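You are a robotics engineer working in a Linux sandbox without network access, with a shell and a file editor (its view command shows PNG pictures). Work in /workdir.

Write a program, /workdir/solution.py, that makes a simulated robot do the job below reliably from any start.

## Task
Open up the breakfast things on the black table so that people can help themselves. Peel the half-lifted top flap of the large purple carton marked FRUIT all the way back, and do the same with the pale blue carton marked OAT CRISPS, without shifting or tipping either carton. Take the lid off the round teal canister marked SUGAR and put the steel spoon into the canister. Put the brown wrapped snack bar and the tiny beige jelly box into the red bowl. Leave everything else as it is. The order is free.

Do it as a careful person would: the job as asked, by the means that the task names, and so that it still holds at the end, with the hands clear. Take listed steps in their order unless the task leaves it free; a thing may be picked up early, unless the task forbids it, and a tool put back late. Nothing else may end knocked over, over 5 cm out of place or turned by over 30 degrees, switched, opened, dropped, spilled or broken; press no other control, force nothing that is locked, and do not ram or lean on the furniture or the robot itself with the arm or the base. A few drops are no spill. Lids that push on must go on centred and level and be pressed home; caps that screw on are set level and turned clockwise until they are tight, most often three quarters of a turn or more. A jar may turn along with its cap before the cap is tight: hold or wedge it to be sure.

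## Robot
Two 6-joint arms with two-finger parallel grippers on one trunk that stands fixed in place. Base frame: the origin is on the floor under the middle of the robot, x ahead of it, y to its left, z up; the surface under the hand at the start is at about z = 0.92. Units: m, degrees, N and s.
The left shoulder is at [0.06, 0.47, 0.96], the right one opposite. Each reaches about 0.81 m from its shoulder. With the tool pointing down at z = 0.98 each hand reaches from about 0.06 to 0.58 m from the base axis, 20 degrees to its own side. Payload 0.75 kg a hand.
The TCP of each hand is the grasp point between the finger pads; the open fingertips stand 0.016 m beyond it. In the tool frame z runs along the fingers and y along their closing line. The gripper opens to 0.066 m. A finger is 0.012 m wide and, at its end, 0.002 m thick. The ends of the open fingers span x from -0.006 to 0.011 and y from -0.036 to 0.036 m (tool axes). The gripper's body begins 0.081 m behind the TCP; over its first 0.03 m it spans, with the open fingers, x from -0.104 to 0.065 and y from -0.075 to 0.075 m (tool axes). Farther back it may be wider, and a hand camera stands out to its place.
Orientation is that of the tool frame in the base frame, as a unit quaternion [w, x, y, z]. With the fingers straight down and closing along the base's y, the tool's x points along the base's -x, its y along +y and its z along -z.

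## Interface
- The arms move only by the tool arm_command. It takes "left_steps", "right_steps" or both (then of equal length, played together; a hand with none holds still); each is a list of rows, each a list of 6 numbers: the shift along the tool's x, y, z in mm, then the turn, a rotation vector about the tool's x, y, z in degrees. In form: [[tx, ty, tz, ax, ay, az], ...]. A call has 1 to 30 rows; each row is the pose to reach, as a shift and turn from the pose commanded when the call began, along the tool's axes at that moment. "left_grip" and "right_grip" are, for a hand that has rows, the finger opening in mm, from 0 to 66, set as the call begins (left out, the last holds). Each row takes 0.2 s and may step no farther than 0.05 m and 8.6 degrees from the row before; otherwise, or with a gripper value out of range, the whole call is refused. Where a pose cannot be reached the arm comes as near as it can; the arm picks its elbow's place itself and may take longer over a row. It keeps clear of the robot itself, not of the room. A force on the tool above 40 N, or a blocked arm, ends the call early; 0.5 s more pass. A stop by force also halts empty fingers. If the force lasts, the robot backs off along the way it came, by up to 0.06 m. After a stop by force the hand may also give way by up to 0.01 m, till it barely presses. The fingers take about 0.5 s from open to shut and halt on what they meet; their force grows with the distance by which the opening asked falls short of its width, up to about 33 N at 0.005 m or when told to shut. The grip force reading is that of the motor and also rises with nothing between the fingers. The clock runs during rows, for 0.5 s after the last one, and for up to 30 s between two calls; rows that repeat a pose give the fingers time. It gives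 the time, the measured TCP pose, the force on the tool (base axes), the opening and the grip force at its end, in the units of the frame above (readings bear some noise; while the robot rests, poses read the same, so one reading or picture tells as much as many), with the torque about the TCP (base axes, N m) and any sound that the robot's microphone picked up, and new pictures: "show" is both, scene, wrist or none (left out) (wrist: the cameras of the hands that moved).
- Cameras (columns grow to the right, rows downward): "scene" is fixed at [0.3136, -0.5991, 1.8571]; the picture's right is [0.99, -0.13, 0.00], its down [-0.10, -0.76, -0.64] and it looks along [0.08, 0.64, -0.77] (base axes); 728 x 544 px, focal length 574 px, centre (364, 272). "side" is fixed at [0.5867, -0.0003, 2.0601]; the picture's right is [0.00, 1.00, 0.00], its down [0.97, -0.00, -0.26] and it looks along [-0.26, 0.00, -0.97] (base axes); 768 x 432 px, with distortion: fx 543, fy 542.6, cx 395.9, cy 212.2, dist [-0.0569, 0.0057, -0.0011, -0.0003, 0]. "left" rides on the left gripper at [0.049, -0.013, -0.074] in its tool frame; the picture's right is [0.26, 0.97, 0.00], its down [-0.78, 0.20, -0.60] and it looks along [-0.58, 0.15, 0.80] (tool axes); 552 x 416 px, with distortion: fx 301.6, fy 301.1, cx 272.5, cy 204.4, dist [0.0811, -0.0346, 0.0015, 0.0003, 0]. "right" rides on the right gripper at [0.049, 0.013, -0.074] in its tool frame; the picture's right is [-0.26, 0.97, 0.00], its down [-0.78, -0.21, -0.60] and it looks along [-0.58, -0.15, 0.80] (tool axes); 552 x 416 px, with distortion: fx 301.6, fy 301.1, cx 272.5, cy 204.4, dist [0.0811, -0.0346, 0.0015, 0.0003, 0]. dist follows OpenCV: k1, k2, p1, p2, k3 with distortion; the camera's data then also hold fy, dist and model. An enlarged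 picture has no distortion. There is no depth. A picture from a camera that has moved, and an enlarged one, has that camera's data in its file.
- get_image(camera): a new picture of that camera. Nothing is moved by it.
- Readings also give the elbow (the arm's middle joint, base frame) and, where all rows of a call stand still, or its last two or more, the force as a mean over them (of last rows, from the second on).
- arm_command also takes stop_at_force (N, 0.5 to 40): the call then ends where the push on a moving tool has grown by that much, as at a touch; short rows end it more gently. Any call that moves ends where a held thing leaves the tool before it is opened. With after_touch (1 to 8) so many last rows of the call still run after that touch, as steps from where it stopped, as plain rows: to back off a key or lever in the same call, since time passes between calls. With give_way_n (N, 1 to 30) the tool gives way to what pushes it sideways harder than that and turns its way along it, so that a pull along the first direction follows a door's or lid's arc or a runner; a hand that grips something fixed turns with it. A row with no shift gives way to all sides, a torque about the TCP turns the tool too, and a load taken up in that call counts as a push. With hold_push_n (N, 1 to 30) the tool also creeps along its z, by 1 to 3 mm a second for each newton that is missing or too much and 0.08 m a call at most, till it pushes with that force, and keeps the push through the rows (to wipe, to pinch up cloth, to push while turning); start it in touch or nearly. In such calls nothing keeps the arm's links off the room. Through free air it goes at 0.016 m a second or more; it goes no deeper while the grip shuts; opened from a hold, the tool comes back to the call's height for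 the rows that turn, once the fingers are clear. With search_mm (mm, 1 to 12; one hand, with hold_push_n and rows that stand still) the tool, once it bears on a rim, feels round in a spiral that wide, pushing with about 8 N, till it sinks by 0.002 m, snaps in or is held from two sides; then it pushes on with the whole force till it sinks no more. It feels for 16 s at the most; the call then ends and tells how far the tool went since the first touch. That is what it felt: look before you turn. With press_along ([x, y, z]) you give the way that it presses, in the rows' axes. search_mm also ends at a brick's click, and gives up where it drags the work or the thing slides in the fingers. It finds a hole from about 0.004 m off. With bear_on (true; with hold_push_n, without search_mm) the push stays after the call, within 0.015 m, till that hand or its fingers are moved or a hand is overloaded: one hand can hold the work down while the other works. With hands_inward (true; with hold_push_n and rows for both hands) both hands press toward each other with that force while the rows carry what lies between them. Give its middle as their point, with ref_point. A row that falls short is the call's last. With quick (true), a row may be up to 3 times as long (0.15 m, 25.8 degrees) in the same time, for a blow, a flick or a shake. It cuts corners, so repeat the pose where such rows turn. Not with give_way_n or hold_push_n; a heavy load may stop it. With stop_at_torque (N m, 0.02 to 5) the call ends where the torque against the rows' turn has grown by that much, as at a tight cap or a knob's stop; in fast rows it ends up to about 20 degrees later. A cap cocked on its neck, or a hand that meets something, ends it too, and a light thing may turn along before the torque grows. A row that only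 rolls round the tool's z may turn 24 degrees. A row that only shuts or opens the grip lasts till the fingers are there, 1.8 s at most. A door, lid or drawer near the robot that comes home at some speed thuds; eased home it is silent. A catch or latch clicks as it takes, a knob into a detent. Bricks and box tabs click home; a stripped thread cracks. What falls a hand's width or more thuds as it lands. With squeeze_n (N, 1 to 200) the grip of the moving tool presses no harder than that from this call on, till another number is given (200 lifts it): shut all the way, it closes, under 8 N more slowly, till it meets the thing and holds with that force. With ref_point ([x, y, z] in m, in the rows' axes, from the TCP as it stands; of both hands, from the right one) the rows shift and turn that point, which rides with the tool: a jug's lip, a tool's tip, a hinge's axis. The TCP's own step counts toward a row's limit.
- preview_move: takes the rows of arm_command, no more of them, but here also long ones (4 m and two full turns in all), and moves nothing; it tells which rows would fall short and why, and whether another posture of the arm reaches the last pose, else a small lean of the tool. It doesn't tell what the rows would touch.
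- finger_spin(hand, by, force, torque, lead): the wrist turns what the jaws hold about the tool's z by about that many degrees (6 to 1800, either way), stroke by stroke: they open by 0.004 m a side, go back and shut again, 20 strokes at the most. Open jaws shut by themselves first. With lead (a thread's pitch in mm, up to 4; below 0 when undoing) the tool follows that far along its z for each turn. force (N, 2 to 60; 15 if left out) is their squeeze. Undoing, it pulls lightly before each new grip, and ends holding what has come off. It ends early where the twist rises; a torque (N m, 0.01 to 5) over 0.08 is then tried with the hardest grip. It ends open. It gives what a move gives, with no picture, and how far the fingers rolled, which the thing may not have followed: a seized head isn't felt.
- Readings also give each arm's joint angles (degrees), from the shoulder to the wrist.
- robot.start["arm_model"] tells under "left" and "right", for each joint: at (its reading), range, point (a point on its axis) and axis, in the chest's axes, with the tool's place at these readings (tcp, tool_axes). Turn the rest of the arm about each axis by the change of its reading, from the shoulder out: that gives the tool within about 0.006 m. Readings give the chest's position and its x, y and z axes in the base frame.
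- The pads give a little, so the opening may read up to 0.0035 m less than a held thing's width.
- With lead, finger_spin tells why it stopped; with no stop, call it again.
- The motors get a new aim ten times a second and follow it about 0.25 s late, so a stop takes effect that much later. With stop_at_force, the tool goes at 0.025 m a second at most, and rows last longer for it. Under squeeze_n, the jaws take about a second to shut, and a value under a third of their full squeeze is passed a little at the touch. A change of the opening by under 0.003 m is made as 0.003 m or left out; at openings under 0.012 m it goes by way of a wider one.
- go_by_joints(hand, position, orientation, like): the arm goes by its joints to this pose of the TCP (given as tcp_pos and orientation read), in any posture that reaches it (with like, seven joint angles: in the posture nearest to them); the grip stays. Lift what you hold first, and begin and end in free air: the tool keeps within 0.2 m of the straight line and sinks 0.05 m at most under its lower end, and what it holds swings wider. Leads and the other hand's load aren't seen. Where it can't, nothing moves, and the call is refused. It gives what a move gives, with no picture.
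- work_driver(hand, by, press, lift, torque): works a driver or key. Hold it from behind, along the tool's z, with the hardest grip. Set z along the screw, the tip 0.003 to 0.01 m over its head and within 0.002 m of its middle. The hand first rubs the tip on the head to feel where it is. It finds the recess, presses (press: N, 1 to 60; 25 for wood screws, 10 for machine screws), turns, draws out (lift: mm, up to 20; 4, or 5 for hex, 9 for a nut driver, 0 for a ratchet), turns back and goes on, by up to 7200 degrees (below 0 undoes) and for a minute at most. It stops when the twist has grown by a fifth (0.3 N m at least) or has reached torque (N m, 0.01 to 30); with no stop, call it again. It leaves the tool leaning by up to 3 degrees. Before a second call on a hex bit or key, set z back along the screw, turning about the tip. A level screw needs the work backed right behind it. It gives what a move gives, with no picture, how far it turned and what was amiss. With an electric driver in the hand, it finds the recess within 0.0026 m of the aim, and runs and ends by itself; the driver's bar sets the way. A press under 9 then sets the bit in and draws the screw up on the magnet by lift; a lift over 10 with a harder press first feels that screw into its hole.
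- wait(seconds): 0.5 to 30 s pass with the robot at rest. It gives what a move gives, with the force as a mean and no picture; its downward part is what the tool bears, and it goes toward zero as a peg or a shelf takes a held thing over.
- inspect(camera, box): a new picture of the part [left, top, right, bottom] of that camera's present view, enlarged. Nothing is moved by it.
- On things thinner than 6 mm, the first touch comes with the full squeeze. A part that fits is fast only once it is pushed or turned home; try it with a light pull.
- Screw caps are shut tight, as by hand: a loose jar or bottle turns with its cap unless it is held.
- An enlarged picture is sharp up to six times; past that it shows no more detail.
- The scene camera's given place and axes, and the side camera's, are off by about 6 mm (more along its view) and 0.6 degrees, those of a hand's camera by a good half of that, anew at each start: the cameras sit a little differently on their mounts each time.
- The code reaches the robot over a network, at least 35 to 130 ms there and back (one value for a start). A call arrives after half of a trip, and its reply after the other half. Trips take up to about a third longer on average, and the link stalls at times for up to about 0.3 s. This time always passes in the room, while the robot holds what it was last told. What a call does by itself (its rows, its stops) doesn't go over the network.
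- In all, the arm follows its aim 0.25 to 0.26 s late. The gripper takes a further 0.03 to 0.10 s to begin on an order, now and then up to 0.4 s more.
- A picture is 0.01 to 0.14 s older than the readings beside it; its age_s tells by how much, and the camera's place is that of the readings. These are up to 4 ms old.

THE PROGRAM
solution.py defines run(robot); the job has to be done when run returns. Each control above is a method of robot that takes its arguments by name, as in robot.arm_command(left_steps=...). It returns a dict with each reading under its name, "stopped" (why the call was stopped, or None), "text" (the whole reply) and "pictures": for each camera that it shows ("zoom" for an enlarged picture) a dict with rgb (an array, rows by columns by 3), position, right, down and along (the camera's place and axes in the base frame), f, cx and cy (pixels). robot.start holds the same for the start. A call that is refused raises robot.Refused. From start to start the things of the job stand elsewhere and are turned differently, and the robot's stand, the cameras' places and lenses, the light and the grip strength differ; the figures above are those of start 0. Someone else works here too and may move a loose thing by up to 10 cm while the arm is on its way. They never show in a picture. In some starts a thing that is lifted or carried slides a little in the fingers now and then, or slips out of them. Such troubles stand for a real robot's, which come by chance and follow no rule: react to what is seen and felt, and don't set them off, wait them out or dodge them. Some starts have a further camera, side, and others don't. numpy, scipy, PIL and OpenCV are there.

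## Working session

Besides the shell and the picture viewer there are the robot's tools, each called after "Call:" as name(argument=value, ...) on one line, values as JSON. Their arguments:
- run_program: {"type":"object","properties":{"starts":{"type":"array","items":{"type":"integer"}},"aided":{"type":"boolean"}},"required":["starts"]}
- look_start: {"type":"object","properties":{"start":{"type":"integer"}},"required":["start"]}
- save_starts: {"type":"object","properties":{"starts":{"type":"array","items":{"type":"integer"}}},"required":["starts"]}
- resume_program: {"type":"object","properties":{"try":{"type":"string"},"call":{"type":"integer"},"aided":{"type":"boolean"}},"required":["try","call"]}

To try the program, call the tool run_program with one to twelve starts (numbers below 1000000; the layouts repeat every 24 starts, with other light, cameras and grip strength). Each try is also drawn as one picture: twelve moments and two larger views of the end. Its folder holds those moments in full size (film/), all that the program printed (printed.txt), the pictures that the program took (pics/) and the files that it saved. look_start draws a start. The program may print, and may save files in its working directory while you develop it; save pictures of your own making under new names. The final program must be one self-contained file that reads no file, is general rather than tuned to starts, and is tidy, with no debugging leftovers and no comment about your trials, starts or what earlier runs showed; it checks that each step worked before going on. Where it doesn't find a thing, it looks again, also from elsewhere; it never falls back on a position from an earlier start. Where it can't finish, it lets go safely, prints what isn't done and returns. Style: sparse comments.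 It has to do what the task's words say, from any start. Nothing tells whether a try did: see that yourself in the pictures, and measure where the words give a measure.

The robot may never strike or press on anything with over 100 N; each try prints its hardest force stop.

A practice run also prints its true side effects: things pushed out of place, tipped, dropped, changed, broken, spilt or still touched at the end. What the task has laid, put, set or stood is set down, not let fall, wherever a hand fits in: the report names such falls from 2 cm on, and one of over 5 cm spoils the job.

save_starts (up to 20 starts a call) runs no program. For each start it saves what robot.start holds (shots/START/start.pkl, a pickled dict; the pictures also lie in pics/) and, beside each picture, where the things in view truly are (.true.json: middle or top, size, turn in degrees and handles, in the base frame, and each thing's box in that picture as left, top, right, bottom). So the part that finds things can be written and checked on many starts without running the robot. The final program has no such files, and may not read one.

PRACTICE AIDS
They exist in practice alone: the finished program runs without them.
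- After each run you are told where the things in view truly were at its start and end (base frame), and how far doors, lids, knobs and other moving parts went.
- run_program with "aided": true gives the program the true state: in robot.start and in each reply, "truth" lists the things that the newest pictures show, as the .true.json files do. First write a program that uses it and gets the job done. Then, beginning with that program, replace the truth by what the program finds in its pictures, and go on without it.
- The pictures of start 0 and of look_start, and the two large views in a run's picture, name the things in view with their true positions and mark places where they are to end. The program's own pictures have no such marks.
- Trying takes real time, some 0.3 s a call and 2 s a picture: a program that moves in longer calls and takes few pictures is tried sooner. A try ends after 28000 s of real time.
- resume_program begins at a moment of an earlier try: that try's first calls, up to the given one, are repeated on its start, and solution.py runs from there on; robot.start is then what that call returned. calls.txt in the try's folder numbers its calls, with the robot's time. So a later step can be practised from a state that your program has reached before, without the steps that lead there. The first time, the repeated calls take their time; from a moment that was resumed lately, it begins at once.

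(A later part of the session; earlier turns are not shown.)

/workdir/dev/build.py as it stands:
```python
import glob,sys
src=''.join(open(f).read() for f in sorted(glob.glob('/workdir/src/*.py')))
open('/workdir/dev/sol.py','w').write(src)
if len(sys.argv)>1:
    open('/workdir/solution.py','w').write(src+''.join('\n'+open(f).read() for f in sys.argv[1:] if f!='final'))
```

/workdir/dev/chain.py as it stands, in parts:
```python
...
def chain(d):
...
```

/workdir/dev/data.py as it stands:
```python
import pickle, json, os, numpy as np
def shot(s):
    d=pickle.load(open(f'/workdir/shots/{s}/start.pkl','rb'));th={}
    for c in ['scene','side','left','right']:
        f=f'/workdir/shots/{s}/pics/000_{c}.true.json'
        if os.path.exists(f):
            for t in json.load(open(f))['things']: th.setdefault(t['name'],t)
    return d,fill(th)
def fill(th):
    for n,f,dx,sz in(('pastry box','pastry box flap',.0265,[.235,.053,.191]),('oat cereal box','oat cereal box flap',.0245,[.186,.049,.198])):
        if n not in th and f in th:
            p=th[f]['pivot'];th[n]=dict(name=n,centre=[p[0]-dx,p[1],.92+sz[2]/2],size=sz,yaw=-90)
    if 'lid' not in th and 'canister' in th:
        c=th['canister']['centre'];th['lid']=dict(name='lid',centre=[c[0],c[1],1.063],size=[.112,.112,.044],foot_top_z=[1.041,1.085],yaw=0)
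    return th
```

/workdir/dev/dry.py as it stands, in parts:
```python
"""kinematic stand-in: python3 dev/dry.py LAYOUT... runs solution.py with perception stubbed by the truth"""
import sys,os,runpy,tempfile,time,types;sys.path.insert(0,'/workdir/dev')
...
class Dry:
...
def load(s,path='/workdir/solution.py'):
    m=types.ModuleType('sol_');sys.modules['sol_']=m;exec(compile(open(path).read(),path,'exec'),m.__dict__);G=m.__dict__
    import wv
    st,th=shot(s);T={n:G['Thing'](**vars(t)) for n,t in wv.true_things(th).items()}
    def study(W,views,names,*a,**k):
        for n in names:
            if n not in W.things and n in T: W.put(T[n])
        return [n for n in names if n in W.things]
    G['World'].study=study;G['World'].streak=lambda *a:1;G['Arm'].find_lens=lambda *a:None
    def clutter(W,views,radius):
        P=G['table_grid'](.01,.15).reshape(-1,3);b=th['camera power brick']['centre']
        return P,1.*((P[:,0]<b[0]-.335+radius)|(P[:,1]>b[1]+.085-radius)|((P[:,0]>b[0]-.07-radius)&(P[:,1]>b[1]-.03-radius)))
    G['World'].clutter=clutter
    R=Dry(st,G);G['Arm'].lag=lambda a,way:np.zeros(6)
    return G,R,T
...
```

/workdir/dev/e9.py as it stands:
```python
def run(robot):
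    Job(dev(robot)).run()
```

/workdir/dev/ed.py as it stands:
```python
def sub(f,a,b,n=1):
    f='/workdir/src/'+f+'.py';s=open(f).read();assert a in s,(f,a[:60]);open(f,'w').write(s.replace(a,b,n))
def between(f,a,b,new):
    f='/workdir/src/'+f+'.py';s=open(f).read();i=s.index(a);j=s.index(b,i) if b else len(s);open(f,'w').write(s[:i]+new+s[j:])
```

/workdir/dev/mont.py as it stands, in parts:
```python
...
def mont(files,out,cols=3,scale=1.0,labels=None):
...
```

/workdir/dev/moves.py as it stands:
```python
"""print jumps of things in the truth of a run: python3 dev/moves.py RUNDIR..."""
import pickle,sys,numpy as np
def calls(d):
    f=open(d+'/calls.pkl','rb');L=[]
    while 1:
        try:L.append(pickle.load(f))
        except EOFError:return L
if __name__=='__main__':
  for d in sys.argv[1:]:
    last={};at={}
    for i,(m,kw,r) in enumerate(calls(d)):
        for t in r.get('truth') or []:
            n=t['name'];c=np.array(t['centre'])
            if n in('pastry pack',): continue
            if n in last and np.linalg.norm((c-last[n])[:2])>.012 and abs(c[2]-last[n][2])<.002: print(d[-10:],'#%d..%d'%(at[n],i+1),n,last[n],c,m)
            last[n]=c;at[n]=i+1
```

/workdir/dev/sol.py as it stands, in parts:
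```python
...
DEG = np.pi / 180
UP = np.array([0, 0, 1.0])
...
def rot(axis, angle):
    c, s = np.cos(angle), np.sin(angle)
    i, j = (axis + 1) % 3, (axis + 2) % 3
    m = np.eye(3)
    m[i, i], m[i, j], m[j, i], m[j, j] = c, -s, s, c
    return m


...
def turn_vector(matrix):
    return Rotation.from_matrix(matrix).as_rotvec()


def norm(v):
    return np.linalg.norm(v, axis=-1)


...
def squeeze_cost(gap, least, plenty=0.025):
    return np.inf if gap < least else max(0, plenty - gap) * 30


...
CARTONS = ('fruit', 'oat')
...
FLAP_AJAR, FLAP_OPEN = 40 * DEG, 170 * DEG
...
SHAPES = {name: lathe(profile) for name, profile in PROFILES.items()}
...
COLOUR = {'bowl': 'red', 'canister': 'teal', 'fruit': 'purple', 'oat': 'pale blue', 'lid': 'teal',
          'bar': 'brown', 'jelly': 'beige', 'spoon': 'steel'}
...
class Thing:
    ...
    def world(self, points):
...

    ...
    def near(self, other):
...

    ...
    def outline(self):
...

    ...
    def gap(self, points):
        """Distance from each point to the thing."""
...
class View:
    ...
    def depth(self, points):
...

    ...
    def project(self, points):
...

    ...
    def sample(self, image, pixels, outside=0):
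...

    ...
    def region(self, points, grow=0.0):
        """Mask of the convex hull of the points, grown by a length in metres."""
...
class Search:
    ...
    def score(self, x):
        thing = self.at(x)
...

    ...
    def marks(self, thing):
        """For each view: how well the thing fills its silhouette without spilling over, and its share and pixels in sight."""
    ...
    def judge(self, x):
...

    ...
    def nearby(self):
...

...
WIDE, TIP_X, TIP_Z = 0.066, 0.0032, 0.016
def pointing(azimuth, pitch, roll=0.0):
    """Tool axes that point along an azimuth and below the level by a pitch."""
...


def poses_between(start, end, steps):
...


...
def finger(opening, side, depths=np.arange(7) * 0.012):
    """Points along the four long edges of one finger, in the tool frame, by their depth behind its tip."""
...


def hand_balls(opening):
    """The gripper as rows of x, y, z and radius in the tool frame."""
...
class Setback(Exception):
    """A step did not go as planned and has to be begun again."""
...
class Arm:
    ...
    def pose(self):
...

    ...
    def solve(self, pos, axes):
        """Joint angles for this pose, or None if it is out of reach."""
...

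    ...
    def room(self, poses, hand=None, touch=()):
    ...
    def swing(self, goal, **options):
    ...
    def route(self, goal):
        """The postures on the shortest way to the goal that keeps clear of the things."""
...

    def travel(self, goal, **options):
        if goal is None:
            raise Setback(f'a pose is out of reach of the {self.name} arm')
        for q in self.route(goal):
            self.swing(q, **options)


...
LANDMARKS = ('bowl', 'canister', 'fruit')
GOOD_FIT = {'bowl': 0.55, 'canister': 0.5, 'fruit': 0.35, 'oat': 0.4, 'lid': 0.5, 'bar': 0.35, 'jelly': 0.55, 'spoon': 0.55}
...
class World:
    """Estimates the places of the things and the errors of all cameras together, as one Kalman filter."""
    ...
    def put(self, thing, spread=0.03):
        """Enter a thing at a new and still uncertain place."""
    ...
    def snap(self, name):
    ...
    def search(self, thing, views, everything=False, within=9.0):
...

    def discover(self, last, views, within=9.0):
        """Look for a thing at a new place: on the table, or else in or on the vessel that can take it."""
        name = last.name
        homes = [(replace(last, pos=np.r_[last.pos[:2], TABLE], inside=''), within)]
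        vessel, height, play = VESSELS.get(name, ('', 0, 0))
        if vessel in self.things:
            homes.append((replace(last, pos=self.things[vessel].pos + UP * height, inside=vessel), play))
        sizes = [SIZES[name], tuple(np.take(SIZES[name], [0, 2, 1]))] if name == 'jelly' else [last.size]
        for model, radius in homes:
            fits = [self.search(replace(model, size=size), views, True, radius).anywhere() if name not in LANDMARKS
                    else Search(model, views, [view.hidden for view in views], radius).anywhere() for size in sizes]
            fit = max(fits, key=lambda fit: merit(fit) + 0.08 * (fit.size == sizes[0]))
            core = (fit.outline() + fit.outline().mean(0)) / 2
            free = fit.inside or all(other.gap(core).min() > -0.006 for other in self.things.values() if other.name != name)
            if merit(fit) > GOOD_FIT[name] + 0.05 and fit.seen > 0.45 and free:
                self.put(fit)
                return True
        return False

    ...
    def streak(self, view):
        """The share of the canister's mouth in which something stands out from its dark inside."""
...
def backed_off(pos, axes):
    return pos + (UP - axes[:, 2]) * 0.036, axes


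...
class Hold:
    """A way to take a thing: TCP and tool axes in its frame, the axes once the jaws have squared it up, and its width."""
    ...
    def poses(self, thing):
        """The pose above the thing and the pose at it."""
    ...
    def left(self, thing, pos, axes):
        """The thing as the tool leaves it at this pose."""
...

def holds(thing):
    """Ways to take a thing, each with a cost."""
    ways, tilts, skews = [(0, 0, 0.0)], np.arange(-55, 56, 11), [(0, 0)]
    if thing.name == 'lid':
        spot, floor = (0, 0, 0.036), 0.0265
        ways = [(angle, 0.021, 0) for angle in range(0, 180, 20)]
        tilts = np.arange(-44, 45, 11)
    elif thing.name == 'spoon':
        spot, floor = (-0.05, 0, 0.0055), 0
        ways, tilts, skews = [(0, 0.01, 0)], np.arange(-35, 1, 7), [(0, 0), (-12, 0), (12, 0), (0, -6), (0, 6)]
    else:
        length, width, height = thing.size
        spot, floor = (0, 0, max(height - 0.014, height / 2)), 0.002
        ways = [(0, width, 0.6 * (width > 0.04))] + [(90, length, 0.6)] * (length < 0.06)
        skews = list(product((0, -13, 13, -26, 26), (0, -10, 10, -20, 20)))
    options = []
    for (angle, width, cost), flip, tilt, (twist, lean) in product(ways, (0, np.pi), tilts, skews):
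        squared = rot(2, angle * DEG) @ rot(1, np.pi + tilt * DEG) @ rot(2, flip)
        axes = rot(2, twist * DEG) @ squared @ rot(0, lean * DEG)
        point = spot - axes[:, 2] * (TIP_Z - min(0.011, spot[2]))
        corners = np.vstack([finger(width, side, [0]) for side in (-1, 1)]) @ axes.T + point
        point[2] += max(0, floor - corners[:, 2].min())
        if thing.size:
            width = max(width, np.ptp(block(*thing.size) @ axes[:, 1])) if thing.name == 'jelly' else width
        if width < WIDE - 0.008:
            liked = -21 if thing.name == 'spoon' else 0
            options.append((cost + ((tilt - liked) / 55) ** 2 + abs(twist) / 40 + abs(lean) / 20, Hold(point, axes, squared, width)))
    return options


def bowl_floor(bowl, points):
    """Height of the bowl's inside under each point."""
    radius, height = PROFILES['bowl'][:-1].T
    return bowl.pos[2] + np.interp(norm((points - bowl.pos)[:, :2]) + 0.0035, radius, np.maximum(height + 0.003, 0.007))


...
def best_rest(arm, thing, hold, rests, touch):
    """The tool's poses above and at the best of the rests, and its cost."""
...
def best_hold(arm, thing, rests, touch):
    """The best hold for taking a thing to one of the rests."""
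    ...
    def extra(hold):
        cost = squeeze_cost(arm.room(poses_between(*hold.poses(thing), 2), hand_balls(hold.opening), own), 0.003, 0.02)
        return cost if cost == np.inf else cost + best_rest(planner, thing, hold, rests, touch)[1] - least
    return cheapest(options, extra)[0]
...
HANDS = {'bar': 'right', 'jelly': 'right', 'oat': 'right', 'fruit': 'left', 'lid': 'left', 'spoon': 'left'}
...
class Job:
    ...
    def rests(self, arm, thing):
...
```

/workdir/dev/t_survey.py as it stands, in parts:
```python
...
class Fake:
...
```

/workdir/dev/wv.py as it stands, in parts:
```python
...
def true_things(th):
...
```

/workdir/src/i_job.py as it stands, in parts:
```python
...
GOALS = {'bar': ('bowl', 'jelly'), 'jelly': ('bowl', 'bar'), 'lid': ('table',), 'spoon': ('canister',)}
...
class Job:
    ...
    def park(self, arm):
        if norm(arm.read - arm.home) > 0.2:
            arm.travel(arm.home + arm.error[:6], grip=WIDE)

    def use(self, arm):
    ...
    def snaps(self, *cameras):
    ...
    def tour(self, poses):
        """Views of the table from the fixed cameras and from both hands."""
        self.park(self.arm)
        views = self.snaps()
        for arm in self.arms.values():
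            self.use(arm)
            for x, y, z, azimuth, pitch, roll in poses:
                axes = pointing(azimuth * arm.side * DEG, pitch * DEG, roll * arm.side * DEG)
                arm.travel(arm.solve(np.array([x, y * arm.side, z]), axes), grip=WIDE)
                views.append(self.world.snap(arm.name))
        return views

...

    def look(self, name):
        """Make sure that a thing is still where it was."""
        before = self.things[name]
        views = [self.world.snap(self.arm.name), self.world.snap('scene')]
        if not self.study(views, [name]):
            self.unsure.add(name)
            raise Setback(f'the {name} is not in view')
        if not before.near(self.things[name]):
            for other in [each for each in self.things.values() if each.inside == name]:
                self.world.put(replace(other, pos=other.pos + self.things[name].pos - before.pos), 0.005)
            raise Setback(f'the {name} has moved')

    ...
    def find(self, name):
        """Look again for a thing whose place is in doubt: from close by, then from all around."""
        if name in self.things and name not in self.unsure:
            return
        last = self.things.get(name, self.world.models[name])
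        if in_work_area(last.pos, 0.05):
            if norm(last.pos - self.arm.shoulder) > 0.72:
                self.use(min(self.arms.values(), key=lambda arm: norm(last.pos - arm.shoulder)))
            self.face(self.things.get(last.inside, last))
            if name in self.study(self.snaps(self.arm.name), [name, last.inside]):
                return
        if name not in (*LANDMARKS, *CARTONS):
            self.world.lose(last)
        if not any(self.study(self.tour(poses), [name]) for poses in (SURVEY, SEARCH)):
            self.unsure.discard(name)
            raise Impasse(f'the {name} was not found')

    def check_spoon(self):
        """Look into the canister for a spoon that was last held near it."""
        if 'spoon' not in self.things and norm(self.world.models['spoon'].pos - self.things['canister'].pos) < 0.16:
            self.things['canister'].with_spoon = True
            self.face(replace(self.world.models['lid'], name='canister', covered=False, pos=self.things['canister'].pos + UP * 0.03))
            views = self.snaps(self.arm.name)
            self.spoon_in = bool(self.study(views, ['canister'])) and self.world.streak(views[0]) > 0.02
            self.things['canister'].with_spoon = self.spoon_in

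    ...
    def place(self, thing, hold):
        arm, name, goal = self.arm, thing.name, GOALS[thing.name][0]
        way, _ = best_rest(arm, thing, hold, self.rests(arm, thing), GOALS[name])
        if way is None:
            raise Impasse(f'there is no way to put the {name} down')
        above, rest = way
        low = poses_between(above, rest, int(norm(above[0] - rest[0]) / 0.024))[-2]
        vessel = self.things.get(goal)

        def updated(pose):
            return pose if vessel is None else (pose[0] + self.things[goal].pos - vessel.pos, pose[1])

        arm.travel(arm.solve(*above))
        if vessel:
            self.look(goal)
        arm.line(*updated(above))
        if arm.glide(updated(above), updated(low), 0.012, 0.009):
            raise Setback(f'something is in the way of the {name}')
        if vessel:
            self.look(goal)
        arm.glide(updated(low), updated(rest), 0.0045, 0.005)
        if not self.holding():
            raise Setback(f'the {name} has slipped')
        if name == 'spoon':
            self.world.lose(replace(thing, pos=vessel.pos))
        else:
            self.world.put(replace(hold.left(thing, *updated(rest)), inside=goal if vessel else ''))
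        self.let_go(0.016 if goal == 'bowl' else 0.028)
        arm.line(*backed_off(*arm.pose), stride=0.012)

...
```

View /workdir/view/m.png

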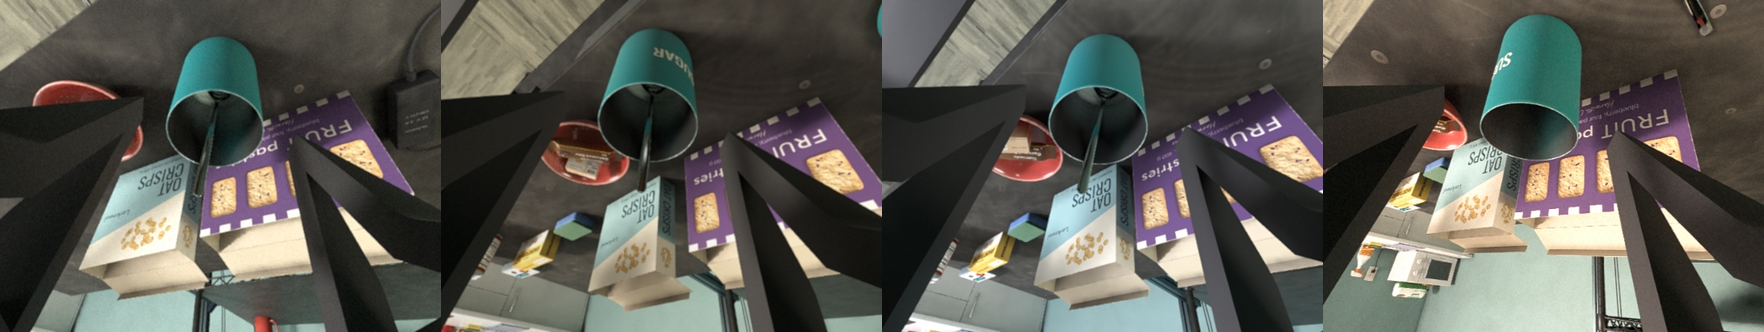

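```bash
cd /workdir && python3 - <<'E'
import sys;sys.path.insert(0,'/workdir/dev')
from ed import *
between('g_world','    def streak','    def clutter','''    def streak(self, view):
        """The strength of the clearest straight edge that runs where a spoon's handle may lean in the canister."""
        canister, best = self.things['canister'], 0.0
        mouth = view.region(canister.world(SHAPES['rim'] * [0.9, 0.9, 1])) & ~view.hidden
        for angle, skew in product(np.arange(0, 360, 2) * DEG, (-0.016, -0.008, 0, 0.008, 0.016)):
            line = view.project(canister.world(np.linspace((0.014, skew, 0.07), (0.047, 0, 0.14), 24) @ rot(2, angle).T))
            across = (line[-1] - line[0])[::-1] * [1.5, -1.5] / norm(line[-1] - line[0])
            slope = norm(view.sample(view.tone, line + across) - view.sample(view.tone, line - across))
            best = max(best, np.quantile(slope * view.sample(mouth, line), 0.35))
        return best

''')
E
python3 dev/build.py; cat > /tmp/v.py <<'E'
import sys;sys.path.insert(0,'/workdir/dev')
from chain import *
def one(d):
    out=[]
    for J,n,views,names,found,truth,cpu in chain(d):
        c=J.things.get('canister');v=views[0]
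        if c and not c.covered and v.camera.name=='left':
            m=v.region(c.world(SHAPES['rim']))&~v.hidden
            if m.sum()>1500 and v.depth(c.pos)>.05: t0=time.time();out.append('%d:%s%.2f(%d)'%(n,'IN' if truth['spoon'].get('tilt',0)>30 and norm(truth['spoon']['centre'][:2]-c.pos[:2])<.04 else '',J.world.streak(v),m.sum()))
    return d[5:],' '.join(out)
from multiprocessing import Pool
for o in Pool(2).map(one,sorted(glob.glob('runs/01[67]_start*')),1): print(*o)
E
OMP_NUM_THREADS=1 python3 /tmp/v.py
```

```text
016_start0 417:IN0.44(3092) 430:IN0.00(5335) 444:IN3.07(18757)
016_start1 
016_start10 284:0.37(17261) 380:IN0.00(15011) 392:IN0.00(2105)
016_start3 274:0.34(9202) 313:IN0.00(19222) 326:IN2.84(17495)
016_start4 235:0.33(9331) 258:0.39(10523) 261:0.23(13861) 299:IN0.00(20816)
016_start5 
017_start10 298:IN0.37(3737) 313:IN0.15(7360) 327:IN3.00(9170)
017_start3 303:0.32(9117) 344:IN0.00(18914) 357:IN3.10(8902)
017_start5 427:0.43(20158) 431:0.74(6709)
017_start6 312:0.09(4715) 354:IN0.00(18068) 367:IN3.66(9412)
```

```bash
cd /workdir && cat > /tmp/v.py <<'E'
import sys;sys.path.insert(0,'/workdir/dev')
from chain import *
l0=World.locate;LOG=[]
def locate(W,name,views):
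    k=W.things.get(name)
    if k is not None:
        S=W.search(k,views);st,fit=S.judge([*k.pos[:2],k.yaw]),S.nearby()
        LOG.append((name,len(views),1000*norm(fit.pos-k.pos),st.quality,fit.quality,fit.seen,S.score([*k.pos[:2],k.yaw]),S.score([*fit.pos[:2],fit.yaw]),views[0].camera.name))
    return l0(W,name,views)
World.locate=locate
def one(d):
    out=[]
    for J,n,views,names,found,truth,cpu in chain(d):
        out+=[(d[5:],n)+x for x in LOG];LOG.clear()
    return out
from multiprocessing import Pool
R=sum(Pool(2).map(one,sorted(glob.glob('runs/01[67]_start*')),1),[]);pickle.dump(R,open('/tmp/loc.pkl','wb'))
for k in COLOUR:
    X=np.array([r[4:10] for r in R if r[2]==k and r[7]>.3])
    print(k,len(X),'dist pct',np.percentile(X[:,0],[50,90,97]).round(),'still q',np.percentile(X[:,1],[2,10,50]).round(2),'gain',np.percentile(X[:,2]-X[:,1],[50,90,97]).round(2))
for r in R:
    if r[4]>11 and r[7]>.3: print(r[0],r[1],r[2],r[10],'d%.0f q%.2f>%.2f seen%.2f score x%.2f'%(*r[4:8],r[9]/r[8]))
E
OMP_NUM_THREADS=1 python3 /tmp/v.py
```

```text
bowl 86 dist pct [2. 4. 4.] still q [0.75 0.79 0.86] gain [0.01 0.02 0.02]
canister 75 dist pct [1. 2. 3.] still q [0.78 0.82 0.88] gain [0.   0.01 0.01]
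fruit 70 dist pct [ 2. 12. 33.] still q [0.59 0.61 0.66] gain [0.   0.01 0.02]
oat 62 dist pct [ 3. 39. 74.] still q [0.5  0.55 0.72] gain [0.   0.06 0.08]
lid 15 dist pct [ 2. 13. 18.] still q [0.2  0.55 0.85] gain [0.01 0.03 0.11]
bar 36 dist pct [ 2.  4. 39.] still q [0.39 0.59 0.68] gain [0.01 0.05 0.21]
jelly 67 dist pct [ 1. 10. 20.] still q [0.3  0.62 0.84] gain [0.01 0.16 0.35]
spoon 79 dist pct [ 1.  5. 26.] still q [0.15 0.54 0.77] gain [0.   0.11 0.25]
016_start0 221 jelly right d11 q0.56>0.87 seen0.61 score x3.48
016_start0 274 fruit left d16 q0.61>0.63 seen0.77 score x1.01
016_start0 388 spoon left d39 q0.38>0.79 seen1.00 score x3.07
016_start1 20 bar right d41 q0.42>0.64 seen0.95 score x17.69
016_start1 25 bar right d46 q0.33>0.78 seen1.00 score x-19.33
016_start10 84 jelly right d20 q0.09>0.94 seen1.00 score x-3.61
016_start10 168 oat right d25 q0.73>0.70 seen1.00 score x1.05
016_start10 211 fruit left d12 q0.66>0.65 seen0.75 score x1.04
016_start10 284 lid left d18 q0.10>0.10 seen0.95 score x0.91
016_start10 301 lid scene d19 q0.46>0.62 seen1.00 score x1.72
016_start3 80 jelly right d27 q0.24>0.89 seen1.00 score x-71.51
016_start3 105 jelly right d21 q0.57>0.76 seen0.95 score x1.88
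016_start3 145 oat right d87 q0.53>0.49 seen0.66 score x1.76
016_start4 106 oat right d72 q0.43>0.37 seen0.80 score x1.50
016_start4 142 oat right d33 q0.67>0.70 seen0.99 score x1.13
016_start4 258 spoon left d23 q0.33>0.72 seen1.00 score x2.05
016_start4 329 spoon scene d28 q0.17>0.35 seen1.00 score x1.36
016_start4 354 spoon left d29 q0.12>0.39 seen1.00 score x1.88
016_start5 105 jelly right d11 q0.56>0.77 seen1.00 score x1.81
016_start5 151 jelly right d18 q0.45>0.79 seen1.00 score x2.38
016_start5 162 oat right d36 q0.69>0.66 seen0.81 score x1.05
016_start5 252 fruit left d34 q0.52>0.66 seen0.91 score x1.37
017_start10 177 fruit left d100 q0.67>0.66 seen0.79 score x1.12
017_start10 222 fruit left d100 q0.74>0.70 seen0.79 score x1.23
017_start3 209 fruit left d13 q0.78>0.75 seen0.52 score x1.03
017_start3 212 fruit left d11 q0.78>0.75 seen0.53 score x1.02
017_start3 255 fruit left d12 q0.78>0.75 seen0.52 score x1.03
017_start5 131 oat right d39 q0.69>0.65 seen0.81 score x1.05
017_start5 177 oat right d57 q0.65>0.33 seen0.88 score x1.10
017_start5 213 oat right d16 q0.77>0.70 seen0.90 score x1.03
017_start5 266 fruit left d17 q0.60>0.70 seen0.74 score x1.20
017_start6 126 oat right d95 q0.56>0.43 seen0.76 score x1.43
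017_start6 160 oat right d39 q0.50>0.56 seen0.88 score x1.95
017_start6 163 oat right d35 q0.52>0.61 seen0.91 score x1.74
017_start6 166 oat right d32 q0.51>0.60 seen0.67 score x1.47
017_start6 174 oat right d49 q0.55>0.57 seen0.62 score x1.08
017_start6 206 oat right d35 q0.55>0.61 seen0.65 score x1.21
017_start6 210 oat scene d22 q0.69>0.77 seen1.00 score x1.24
017_start6 264 oat scene d22 q0.69>0.77 seen1.00 score x1.27
017_start6 308 oat scene d19 q0.71>0.77 seen1.00 score x1.24
```

```bash
cd /workdir && python3 - <<'E'
import sys;sys.path.insert(0,'/workdir/dev')
from ed import *
between('g_world','    def locate','    def discover','''    def shown(self, thing, views):
        """How well the thing fits in each of the views that should show it."""
        return [quality for quality, share, pixels in self.search(thing, views).marks(thing) if share > 0.2 or pixels > 1000]

    def locate(self, name, views):
        """Whether the views show the thing, at its last place or at a new one."""
        known, need = self.things.get(name), GOOD_FIT[name]
        if not known:
            return self.discover(self.models[name], views)
        shown = self.shown(known, views)
        if not shown:
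            return name in LANDMARKS and self.discover(known, views, 0.16)
        search = self.search(known, views)
        still, fit = search.judge([*known.pos[:2], known.yaw]), search.nearby()
        if fit.quality > max(need, still.quality + (0.15 if fit.near(known) else 0.05)) and fit.seen > 0.45:
            self.put(fit)
            return True
        return still.quality > need or self.discover(known, views, 0.16) or max(shown) > need + 0.1

''')
sub('g_world','''np.linspace((0.014, skew, 0.07), (0.047, 0, 0.14), 24)''','''np.linspace((0.007, skew, 0.055), (0.047, 0, 0.14), 24)''')
sub('g_world','''            slope = norm(view.sample(view.tone, line + across) - view.sample(view.tone, line - across))
            best = max(best, np.quantile(slope * view.sample(mouth, line), 0.35))
''','''            line = line[view.sample(mouth, line)[0] > 0.5]
            if len(line) > 9 and norm(line[-1] - line[0]) > 25:
                best = max(best, np.quantile(norm(view.sample(view.tone, line + across) - view.sample(view.tone, line - across)), 0.25))
''')
sub('i_job',"self.world.streak(views[0]) > 0.02","self.world.streak(views[0]) > 1.5")
between('f_arm','    def travel','','''    def travel(self, goal):
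        """Go to a posture around the things. An empty hand opens on the way."""
        if goal is None:
            raise Setback(f'a pose is out of reach of the {self.name} arm')
        for q in self.route(goal):
            self.swing(q, grip=WIDE if self.load is None else None)
''')
s=open('src/i_job.py').read()
s=s.replace(', grip=WIDE)',')')
open('src/i_job.py','w').write(s)
sub('i_job','''        for arm in self.arms.values():
            self.use(arm)
            for x, y''','''        for arm in [self.arm] if self.held else self.arms.values():
            self.use(arm)
            for x, y''')
sub('i_job','''    def look(self, name):
        """Make sure that a thing is still where it was."""
        before = self.things[name]
        views = [self.world.snap(self.arm.name), self.world.snap('scene')]
        if not self.study(views, [name]):
''','''    def look(self, name, may_be_hidden=False):
        """Make sure that a thing is still where it was."""
        before, views = self.things[name], self.snaps(self.arm.name)
        if not self.study(views, [name]) and (not may_be_hidden or self.world.shown(before, views)):
''')
sub('i_job',"            if norm(last.pos - self.arm.shoulder) > 0.72:","            if norm(last.pos - self.arm.shoulder) > 0.72 and not self.held:")
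sub('i_job','''        arm, name, goal = self.arm, thing.name, GOALS[thing.name][0]
        way, _''','''        arm, name, goal = self.arm, thing.name, GOALS[thing.name][0]
        if goal != 'table':
            if goal == 'canister' and not self.study(self.snaps(), [goal]):
                self.unsure.add(goal)
            self.find(goal)
        way, _''')
sub('i_job',"            self.look(goal)","            self.look(goal, may_be_hidden=goal == 'canister')",2)
s=open('dev/dry.py').read().replace("streak=lambda *a:1","streak=lambda *a:3");open('dev/dry.py','w').write(s)
E
python3 dev/build.py final; sed -i 's/^def one(d):/def one(d):/' /tmp/v.py; OMP_NUM_THREADS=1 python3 dev/dry.py; python3 dev/moves.py runs/01[4-7]_start* | cut -c1-200
```

```text
L0 calls 247 rows 969 pics 97 t6 All done.
L1 calls 244 rows 944 pics 97 t5 All done.
L2 calls 247 rows 951 pics 97 t4 All done.
L3 calls 248 rows 984 pics 97 t5 All done.
L4 calls 246 rows 948 pics 97 t5 All done.
L5 calls 247 rows 943 pics 97 t4 All done.
L6 calls 247 rows 957 pics 97 t6 All done.
L7 calls 204 rows 774 pics 81 t3 Setback: neither arm can get at the spoon
Setback: neither arm can get at the spoon
Setback: neither arm can get at the spoon
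Not done: spoon into the canister.
L8 calls 250 rows 1004 pics 97 t5 All done.
L9 calls 251 rows 1011 pics 97 t3 All done.
L10 calls 255 rows 1074 pics 97 t6 All done.
L11 calls 248 rows 957 pics 97 t5 All done.
L12 calls 250 rows 961 pics 97 t4 All done.
L13 calls 252 rows 983 pics 97 t4 All done.
L14 calls 249 rows 978 pics 97 t5 All done.
L15 calls 251 rows 1024 pics 97 t7 All done.
L16 calls 254 rows 1041 pics 97 t5 All done.
L17 calls 248 rows 977 pics 97 t5 All done.
L18 calls 253 rows 1025 pics 97 t5 All done.
L19 calls 252 rows 989 pics 97 t4 All done.
L20 calls 251 rows 993 pics 97 t8 All done.
L21 calls 213 rows 853 pics 86 t6 Setback: neither arm can get at the jelly
Setback: neither arm can get at the jelly
Setback: neither arm can get at the jelly
Not done: jelly box into the bowl.
L22 calls 247 rows 950 pics 97 t9 All done.
L23 calls 250 rows 984 pics 97 t6 All done.
014_start0 #19..20 snack bar [ 0.341 -0.225  0.931] [ 0.357 -0.285  0.931] arm_command
014_start0 #20..21 snack bar [ 0.357 -0.285  0.931] [ 0.364 -0.313  0.931] arm_command
016_start1 #17..18 snack bar [ 0.37  -0.167  0.931] [ 0.4   -0.175  0.931] arm_command
016_start1 #18..19 snack bar [ 0.4   -0.175  0.931] [ 0.418 -0.18   0.931] get_image
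016_start1 #20..21 snack bar [ 0.427 -0.183  0.931] [ 0.454 -0.19   0.931] arm_command
016_start3 #101..102 jelly box [ 0.586 -0.27   0.945] [ 0.584 -0.29   0.945] arm_command
017_start6 #160..161 oat cereal box flap [ 0.676 -0.164  1.144] [ 0.661 -0.165  1.145] arm_command
```

```bash
cd /workdir && cat > dev/t_gap.py <<'E'
import sys;sys.path.insert(0,'/workdir/dev')
from t_survey import *
from collections import Counter
st=shot(0)[0]
def setup(s,n):
    r=Fake();r.start=st;J=Job(r);J.things.update(true_things(shot(s)[1]));Th=J.things
    if n=='spoon':
        Th['canister'].covered=False
        for c in CARTONS: Th[c].flap=FLAP_OPEN
    return J
if __name__=='__main__':
  for s,n in ((7,'spoon'),(21,'jelly')):
    J=setup(s,n);Th=J.things;t=Th[n];print(s,{k:(v.pos[:2].round(3).tolist(),round(v.yaw/DEG)) for k,v in Th.items()})
    a=J.arms[HANDS[n]];rests=J.rests(a,t);C=Counter();best=[]
    pl=copy(a);pl.things={k:v for k,v in Th.items() if k!=n}
    for cost,h in holds(t):
        P=h.poses(t)
        if any(a.solve(*p) is None for p in P): C['reach']+=1;continue
        g=a.room(poses_between(*P,2),hand_balls(h.opening),('table',n))
        if g<.003:
            gs={}
            for k in Th:
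                b=copy(a);b.things={k:Th[k]};gs[k]=b.room(poses_between(*P,2),hand_balls(h.opening),('table',n))
            C['room '+(min(gs,key=gs.get) if max(gs.values())>g+1e-6 else 'table')]+=1;best.append(round(g*1000));continue
        C['ok' if best_rest(pl,t,h,rests,GOALS[n])[0] else 'rest']+=1
    print(C,sorted(best)[-5:])
E
OMP_NUM_THREADS=1 python3 dev/t_gap.py; python3 - <<'E'
import sys;sys.path.insert(0,'/workdir/dev')
from t_survey import *
ims=[np.asarray(shot(s)[0]['pictures']['side']['rgb'],np.uint8)[60:330,150:620] for s in (7,21)]
mont(ims,'/workdir/view/m.png',2,1.6,['7','21'])
E
```

```text
7 {'fruit': ([0.586, 0.08], 0), 'oat': ([0.585, -0.17], 0), 'canister': ([0.346, 0.02], 0), 'bowl': ([0.455, -0.159], 0), 'bar': ([0.339, -0.364], 74), 'jelly': ([0.461, -0.39], -2), 'spoon': ([0.425, 0.13], 0)}
Counter({'room canister': 60}) [-10, -10, -10, -4, -4]
21 {'fruit': ([0.6, 0.149], 0), 'oat': ([0.6, -0.101], 0), 'canister': ([0.385, 0.081], 0), 'bowl': ([0.446, -0.09], 0), 'bar': ([0.397, -0.324], 137), 'jelly': ([0.671, -0.203], 8), 'spoon': ([0.4, 0.25], 153)}
Counter({'reach': 347, 'room oat': 89}) [-26, -24, -24, -22, -21]
```

View /workdir/view/m.png

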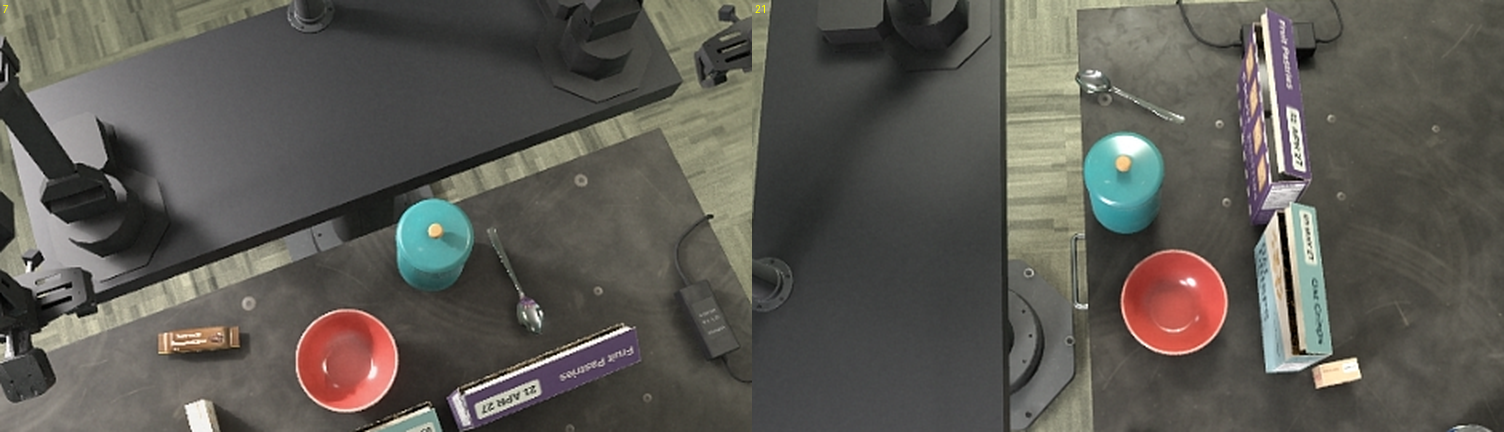

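```bash
cd /workdir && cat > /tmp/v.py <<'E'
import sys;sys.path.insert(0,'/workdir/dev')
from t_gap import *
J=setup(21,'jelly');t=J.things['jelly'];a=J.arms['right'];out=[]
for az,p,roll in product(range(30,91,5),range(20,66,5),list(range(-50,51,10))+list(range(130,231,10))):
    ax=pointing(az*DEG,p*DEG,roll*DEG);pos=t.world([0,0,.036])-ax[:,2]*.005
    q=a.solve(pos,ax)
    if q is None: continue
    g=a.room(poses_between(backed_off(pos,ax),(pos,ax),2),hand_balls(WIDE),('table','jelly'))
    if g>.003:
        y=ax[:,1]@rot(2,t.yaw);y*=np.sign(y[1]);out.append((round(np.arctan2(-y[0],y[1])/DEG),round(np.arcsin(y[2])/DEG),az,p,roll,round(g*1000),round(q[2]/DEG)))
print('twist lean az p roll gap elbow',len(out))
for lean in(10,20,30,45): print(lean,sorted([o for o in out if abs(o[1])<=lean],key=lambda o:abs(o[0]))[:3],sorted([o for o in out if abs(o[1])<=lean],key=lambda o:-abs(o[0]))[:2])
J=setup(7,'spoon');t=J.things['spoon'];a=J.arms['left'];rests=J.rests(a,t);pl=copy(a);pl.things={k:v for k,v in J.things.items() if k!='spoon'};out=[]
for x,tilt,tw,lean,flip in product((-.05,-.04,-.03),range(-35,22,7),(0,-12,12,-22,22),(0,-6,6,-11,11),(0,np.pi)):
    sq=rot(1,np.pi+tilt*DEG)@rot(2,flip);ax=rot(2,tw*DEG)@sq@rot(0,lean*DEG);pt=np.array([x,0,.0055])-ax[:,2]*.0105
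    h=Hold(pt,ax,sq,.01);g=a.room(poses_between(*h.poses(t),2),hand_balls(.038),('table','spoon'))
    if g>.003: out.append((abs(tw)/12+abs(lean)/6,x,tilt,tw,lean,round(flip),round(g*1000),h))
n=0
for o in sorted(out,key=lambda o:o[0])[:60]:
    c=best_rest(pl,t,o[-1],rests,('canister',))[1]
    if c<99 and n<14: print(o[1:-1],round(c,2));n+=1
E
OMP_NUM_THREADS=1 python3 /tmp/v.py
```

```text
twist lean az p roll gap elbow 138
10 [(57, 9, 70, 30, 10, 5, 41), (58, 9, 70, 25, 10, 4, 44), (61, 8, 75, 35, 10, 4, 28)] [(76, -9, 80, 25, -10, 6, 26), (73, -8, 75, 35, -10, 7, 28)]
20 [(55, 16, 75, 35, 20, 4, 28), (55, 16, 75, 35, 200, 3, 28), (57, 9, 70, 30, 10, 5, 41)] [(81, -18, 80, 25, -20, 6, 26), (79, -16, 75, 35, -20, 9, 28)]
30 [(49, 24, 75, 35, 210, 5, 28), (53, 27, 75, 25, 30, 4, 36), (55, 16, 75, 35, 20, 4, 28)] [(-90, 29, 70, 40, -40, 3, 31), (-90, 29, 70, 40, 140, 11, 31)]
45 [(25, 36, 70, 40, 230, 3, 31), (26, 42, 65, 30, 50, 3, 47), (26, 42, 65, 30, 230, 3, 47)] [(-90, 29, 70, 40, -40, 3, 31), (-90, 29, 70, 40, 140, 11, 31)]
(-0.05, -35, -22, 0, 0, 9) 0.41
(-0.05, -35, -22, 0, 3, 9) 0.27
(-0.04, -35, -22, 0, 0, 5) 0.43
(-0.04, -35, -22, 0, 3, 5) 0.26
```

```bash
cd /workdir && python3 - <<'E'
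import sys;sys.path.insert(0,'/workdir/dev')
from ed import *
sub('h_plan','''    return pos + (UP - axes[:, 2]) * 0.036, axes
''','''    """A pose higher up and farther back, in the plane between the jaws."""
    return pos + (UP - axes[2, 1] * axes[:, 1] - axes[:, 2]) * 0.036, axes
''')
between('h_plan','def holds(thing)','def bowl_floor','''def span(size, point, axes):
    """How far the jaws must open to pass round a box on their way to this pose."""
    x, y, z = ((np.array(list(product(*np.linspace([-0.5, -0.5, 0], [0.5, 0.5, 1], 9).T))) * size - point) @ axes).T
    passed = (z < TIP_Z + 0.003) & (abs(x - TIP_X) < 0.012 + 0.348 * (TIP_Z - z))
    return 2 * (abs(y) - 0.094 * (TIP_Z - z))[passed].max()


def holds(thing):
    """Ways to take a thing, each with a cost."""
    tilts, skews = np.arange(-66, 67, 11), [(0, 0)]
    if thing.name == 'lid':
        spot, floor = (0, 0, 0.036), 0.0265
        ways = [(angle, 0.021, 0) for angle in range(0, 180, 20)]
        tilts = np.arange(-44, 45, 11)
    elif thing.name == 'spoon':
        spot, floor = (-0.05, 0, 0.0055), 0
        ways, tilts = [(0, 0.01, 0)], np.arange(-42, 8, 7)
        skews = list(product((0, -12, 12, -22, 22), (0, -6, 6)))
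    else:
        length, width, height = thing.size
        spot, floor = (0, 0, max(height - 0.014, height / 2)), 0.002
        ways = [(0, width, 0.6 * (width > 0.04))] + [(90, length, 0.6)] * (length < 0.06)
        skews = list(product((0, -9, 9, -18, 18, -27, 27), (0, -8, 8, -18, 18)))
    options = []
    for (angle, width, cost), flip, tilt, (twist, lean) in product(ways, (0, np.pi), tilts, skews):
        squared = rot(2, angle * DEG) @ rot(1, np.pi + tilt * DEG) @ rot(2, flip)
        axes = rot(2, twist * DEG) @ squared @ rot(0, lean * DEG)
        point = spot - axes[:, 2] * (TIP_Z - min(0.011, spot[2]))
        corners = np.vstack([finger(width, side, [0]) for side in (-1, 1)]) @ axes.T + point
        point[2] += max(0, floor - corners[:, 2].min())
        need = max(width, span(thing.size, point, axes)) if thing.name == 'jelly' else width
        if need < WIDE - 0.005:
            cost += ((tilt + 21 * (thing.name == 'spoon')) / 55) ** 2 + abs(twist) / 40 + abs(lean) / 20 + 200 * max(0, need - 0.054)
            options.append((cost, Hold(point, axes, squared, need)))
    return options


''')
sub('h_plan','''        cost = squeeze_cost(arm.room(poses_between(*hold.poses(thing), 2), hand_balls(hold.opening), own), 0.003, 0.02)
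''','''        poses = hold.poses(thing)
        squared = hold.left(thing, *poses[1]).outline()
        gaps = [other.gap(squared).min() + 0.005 for name, other in planner.things.items() if name not in own]
        cost = squeeze_cost(min(arm.room(poses_between(*poses, 2), hand_balls(hold.opening), own), *gaps), 0.003, 0.02)
''')
E
python3 dev/build.py final; OMP_NUM_THREADS=1 python3 dev/dry.py 7 21 0 1; cat > /tmp/v.py <<'E'
import sys;sys.path.insert(0,'/workdir/dev')
from t_gap import *
def one(s):
  out='L%d'%s
  for n in('bar','jelly','spoon'):
    J=setup(s,n);t=J.things[n];a=J.arms[HANDS[n]]
    if n=='jelly': J.things['bar']=replace(J.things['bar'],pos=J.things['bowl'].pos+UP*.028,yaw=1.,inside='bowl')
    t0=time.time();h=best_hold(a,t,J.rests(a,t),GOALS[n])
    if h is None: out+=' |%s NONE'%n;continue
    P=h.poses(t);z=P[1][1][:,2];v=turn_vector(h.axes@h.squared.T)/DEG
    out+=' |%s p%d tw%d ln%d w%d g%d t%.0f'%(n[:3],-np.arcsin(z[2])/DEG,v[2],norm(v[:2]),h.width*1000,1000*a.room(P,hand_balls(h.opening),('table',n)),time.time()-t0)
  return out
from multiprocessing import Pool
for o in Pool(2).map(one,range(24)): print(o)
E
OMP_NUM_THREADS=1 python3 /tmp/v.py
```

```text
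L7 calls 251 rows 987 pics 97 t7 All done.
L21 calls 213 rows 853 pics 86 t16 Setback: neither arm can get at the jelly
Setback: neither arm can get at the jelly
Setback: neither arm can get at the jelly
Not done: jelly box into the bowl.
L0 calls 247 rows 969 pics 97 t14 All done.
L1 calls 244 rows 944 pics 97 t6 All done.
L0 |bar p79 tw0 ln0 w34 g52 t0 |jel p79 tw0 ln0 w29 g48 t1 |spo p69 tw12 ln0 w10 g16 t9
L1 |bar p79 tw0 ln0 w34 g26 t0 |jel p79 tw0 ln0 w29 g48 t1 |spo p69 tw0 ln0 w10 g50 t2
L2 |bar p79 tw0 ln0 w34 g52 t0 |jel p67 tw0 ln0 w29 g43 t1 |spo p69 tw0 ln0 w10 g50 t2
L3 |bar p79 tw0 ln0 w34 g52 t0 |jel p56 tw0 ln0 w29 g39 t1 |spo p69 tw0 ln0 w10 g40 t3
L4 |bar p79 tw0 ln0 w34 g27 t0 |jel p79 tw0 ln0 w29 g48 t1 |spo p69 tw0 ln0 w10 g28 t2
L5 |bar p68 tw0 ln0 w34 g7 t0 |jel p90 tw0 ln0 w29 g50 t1 |spo p82 tw0 ln0 w10 g11 t6
L6 |bar p90 tw0 ln0 w34 g52 t0 |jel p90 tw0 ln0 w29 g26 t1 |spo p69 tw0 ln0 w10 g50 t3
L7 |bar p90 tw0 ln0 w34 g38 t0 |jel p90 tw0 ln0 w29 g50 t1 |spo p47 tw-21 ln0 w10 g16 t3
L8 |bar p68 tw-26 ln0 w34 g8 t1 |jel p90 tw0 ln0 w29 g50 t1 |spo p74 tw1 ln5 w10 g17 t6
L9 |bar p79 tw0 ln0 w34 g49 t0 |jel p90 tw0 ln0 w29 g50 t1 |spo p90 tw-12 ln0 w10 g9 t5
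L10 |bar p90 tw0 ln0 w34 g52 t0 |jel p67 tw0 ln0 w54 g27 t1 |spo p69 tw12 ln0 w10 g26 t8
L11 |bar p79 tw0 ln0 w34 g18 t0 |jel p90 tw0 ln0 w29 g50 t1 |spo p62 tw0 ln0 w10 g18 t3
L12 |bar p90 tw0 ln0 w34 g33 t0 |jel p90 tw0 ln0 w29 g30 t1 |spo p69 tw0 ln0 w10 g50 t2
L13 |bar p79 tw0 ln0 w34 g17 t0 |jel p90 tw0 ln0 w29 g28 t1 |spo p80 tw0 ln5 w10 g16 t8
L14 |bar p79 tw0 ln0 w34 g29 t0 |jel p79 tw0 ln0 w29 g44 t1 |spo p69 tw0 ln0 w10 g52 t2
L15 |bar p67 tw0 ln0 w34 g14 t0 |jel p79 tw0 ln0 w29 g48 t1 |spo p82 tw0 ln0 w10 g14 t7
L16 |bar p79 tw0 ln0 w34 g16 t0 |jel p90 tw0 ln0 w29 g40 t1 |spo p82 tw-12 ln0 w10 g39 t7
L17 |bar p79 tw0 ln0 w34 g31 t0 |jel p66 tw-11 ln7 w37 g25 t1 |spo p69 tw0 ln0 w10 g30 t2
L18 |bar p67 tw0 ln0 w34 g18 t0 |jel p90 tw0 ln0 w29 g50 t1 |spo p69 tw0 ln0 w10 g50 t3
L19 |bar p79 tw0 ln0 w34 g52 t0 |jel p79 tw0 ln0 w29 g16 t1 |spo p90 tw12 ln0 w10 g10 t5
L20 |bar p90 tw0 ln0 w34 g53 t0 |jel p61 tw-6 ln16 w39 g22 t1 |spo p76 tw0 ln0 w10 g23 t6
L21 |bar p79 tw0 ln0 w34 g52 t0 |jel p23 tw-27 ln0 w60 g3 t1 |spo p76 tw12 ln0 w10 g27 t7
L22 |bar p79 tw0 ln0 w34 g52 t0 |jel p68 tw0 ln0 w29 g33 t1 |spo p54 tw-12 ln0 w10 g16 t14
L23 |bar p90 tw0 ln0 w34 g44 t0 |jel p68 tw0 ln0 w54 g26 t1 |spo p54 tw0 ln0 w10 g23 t3
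```

```bash
cd /workdir
python3 dev/build.py dev/rec.py dev/e9.py
```

```text
(no output)
```

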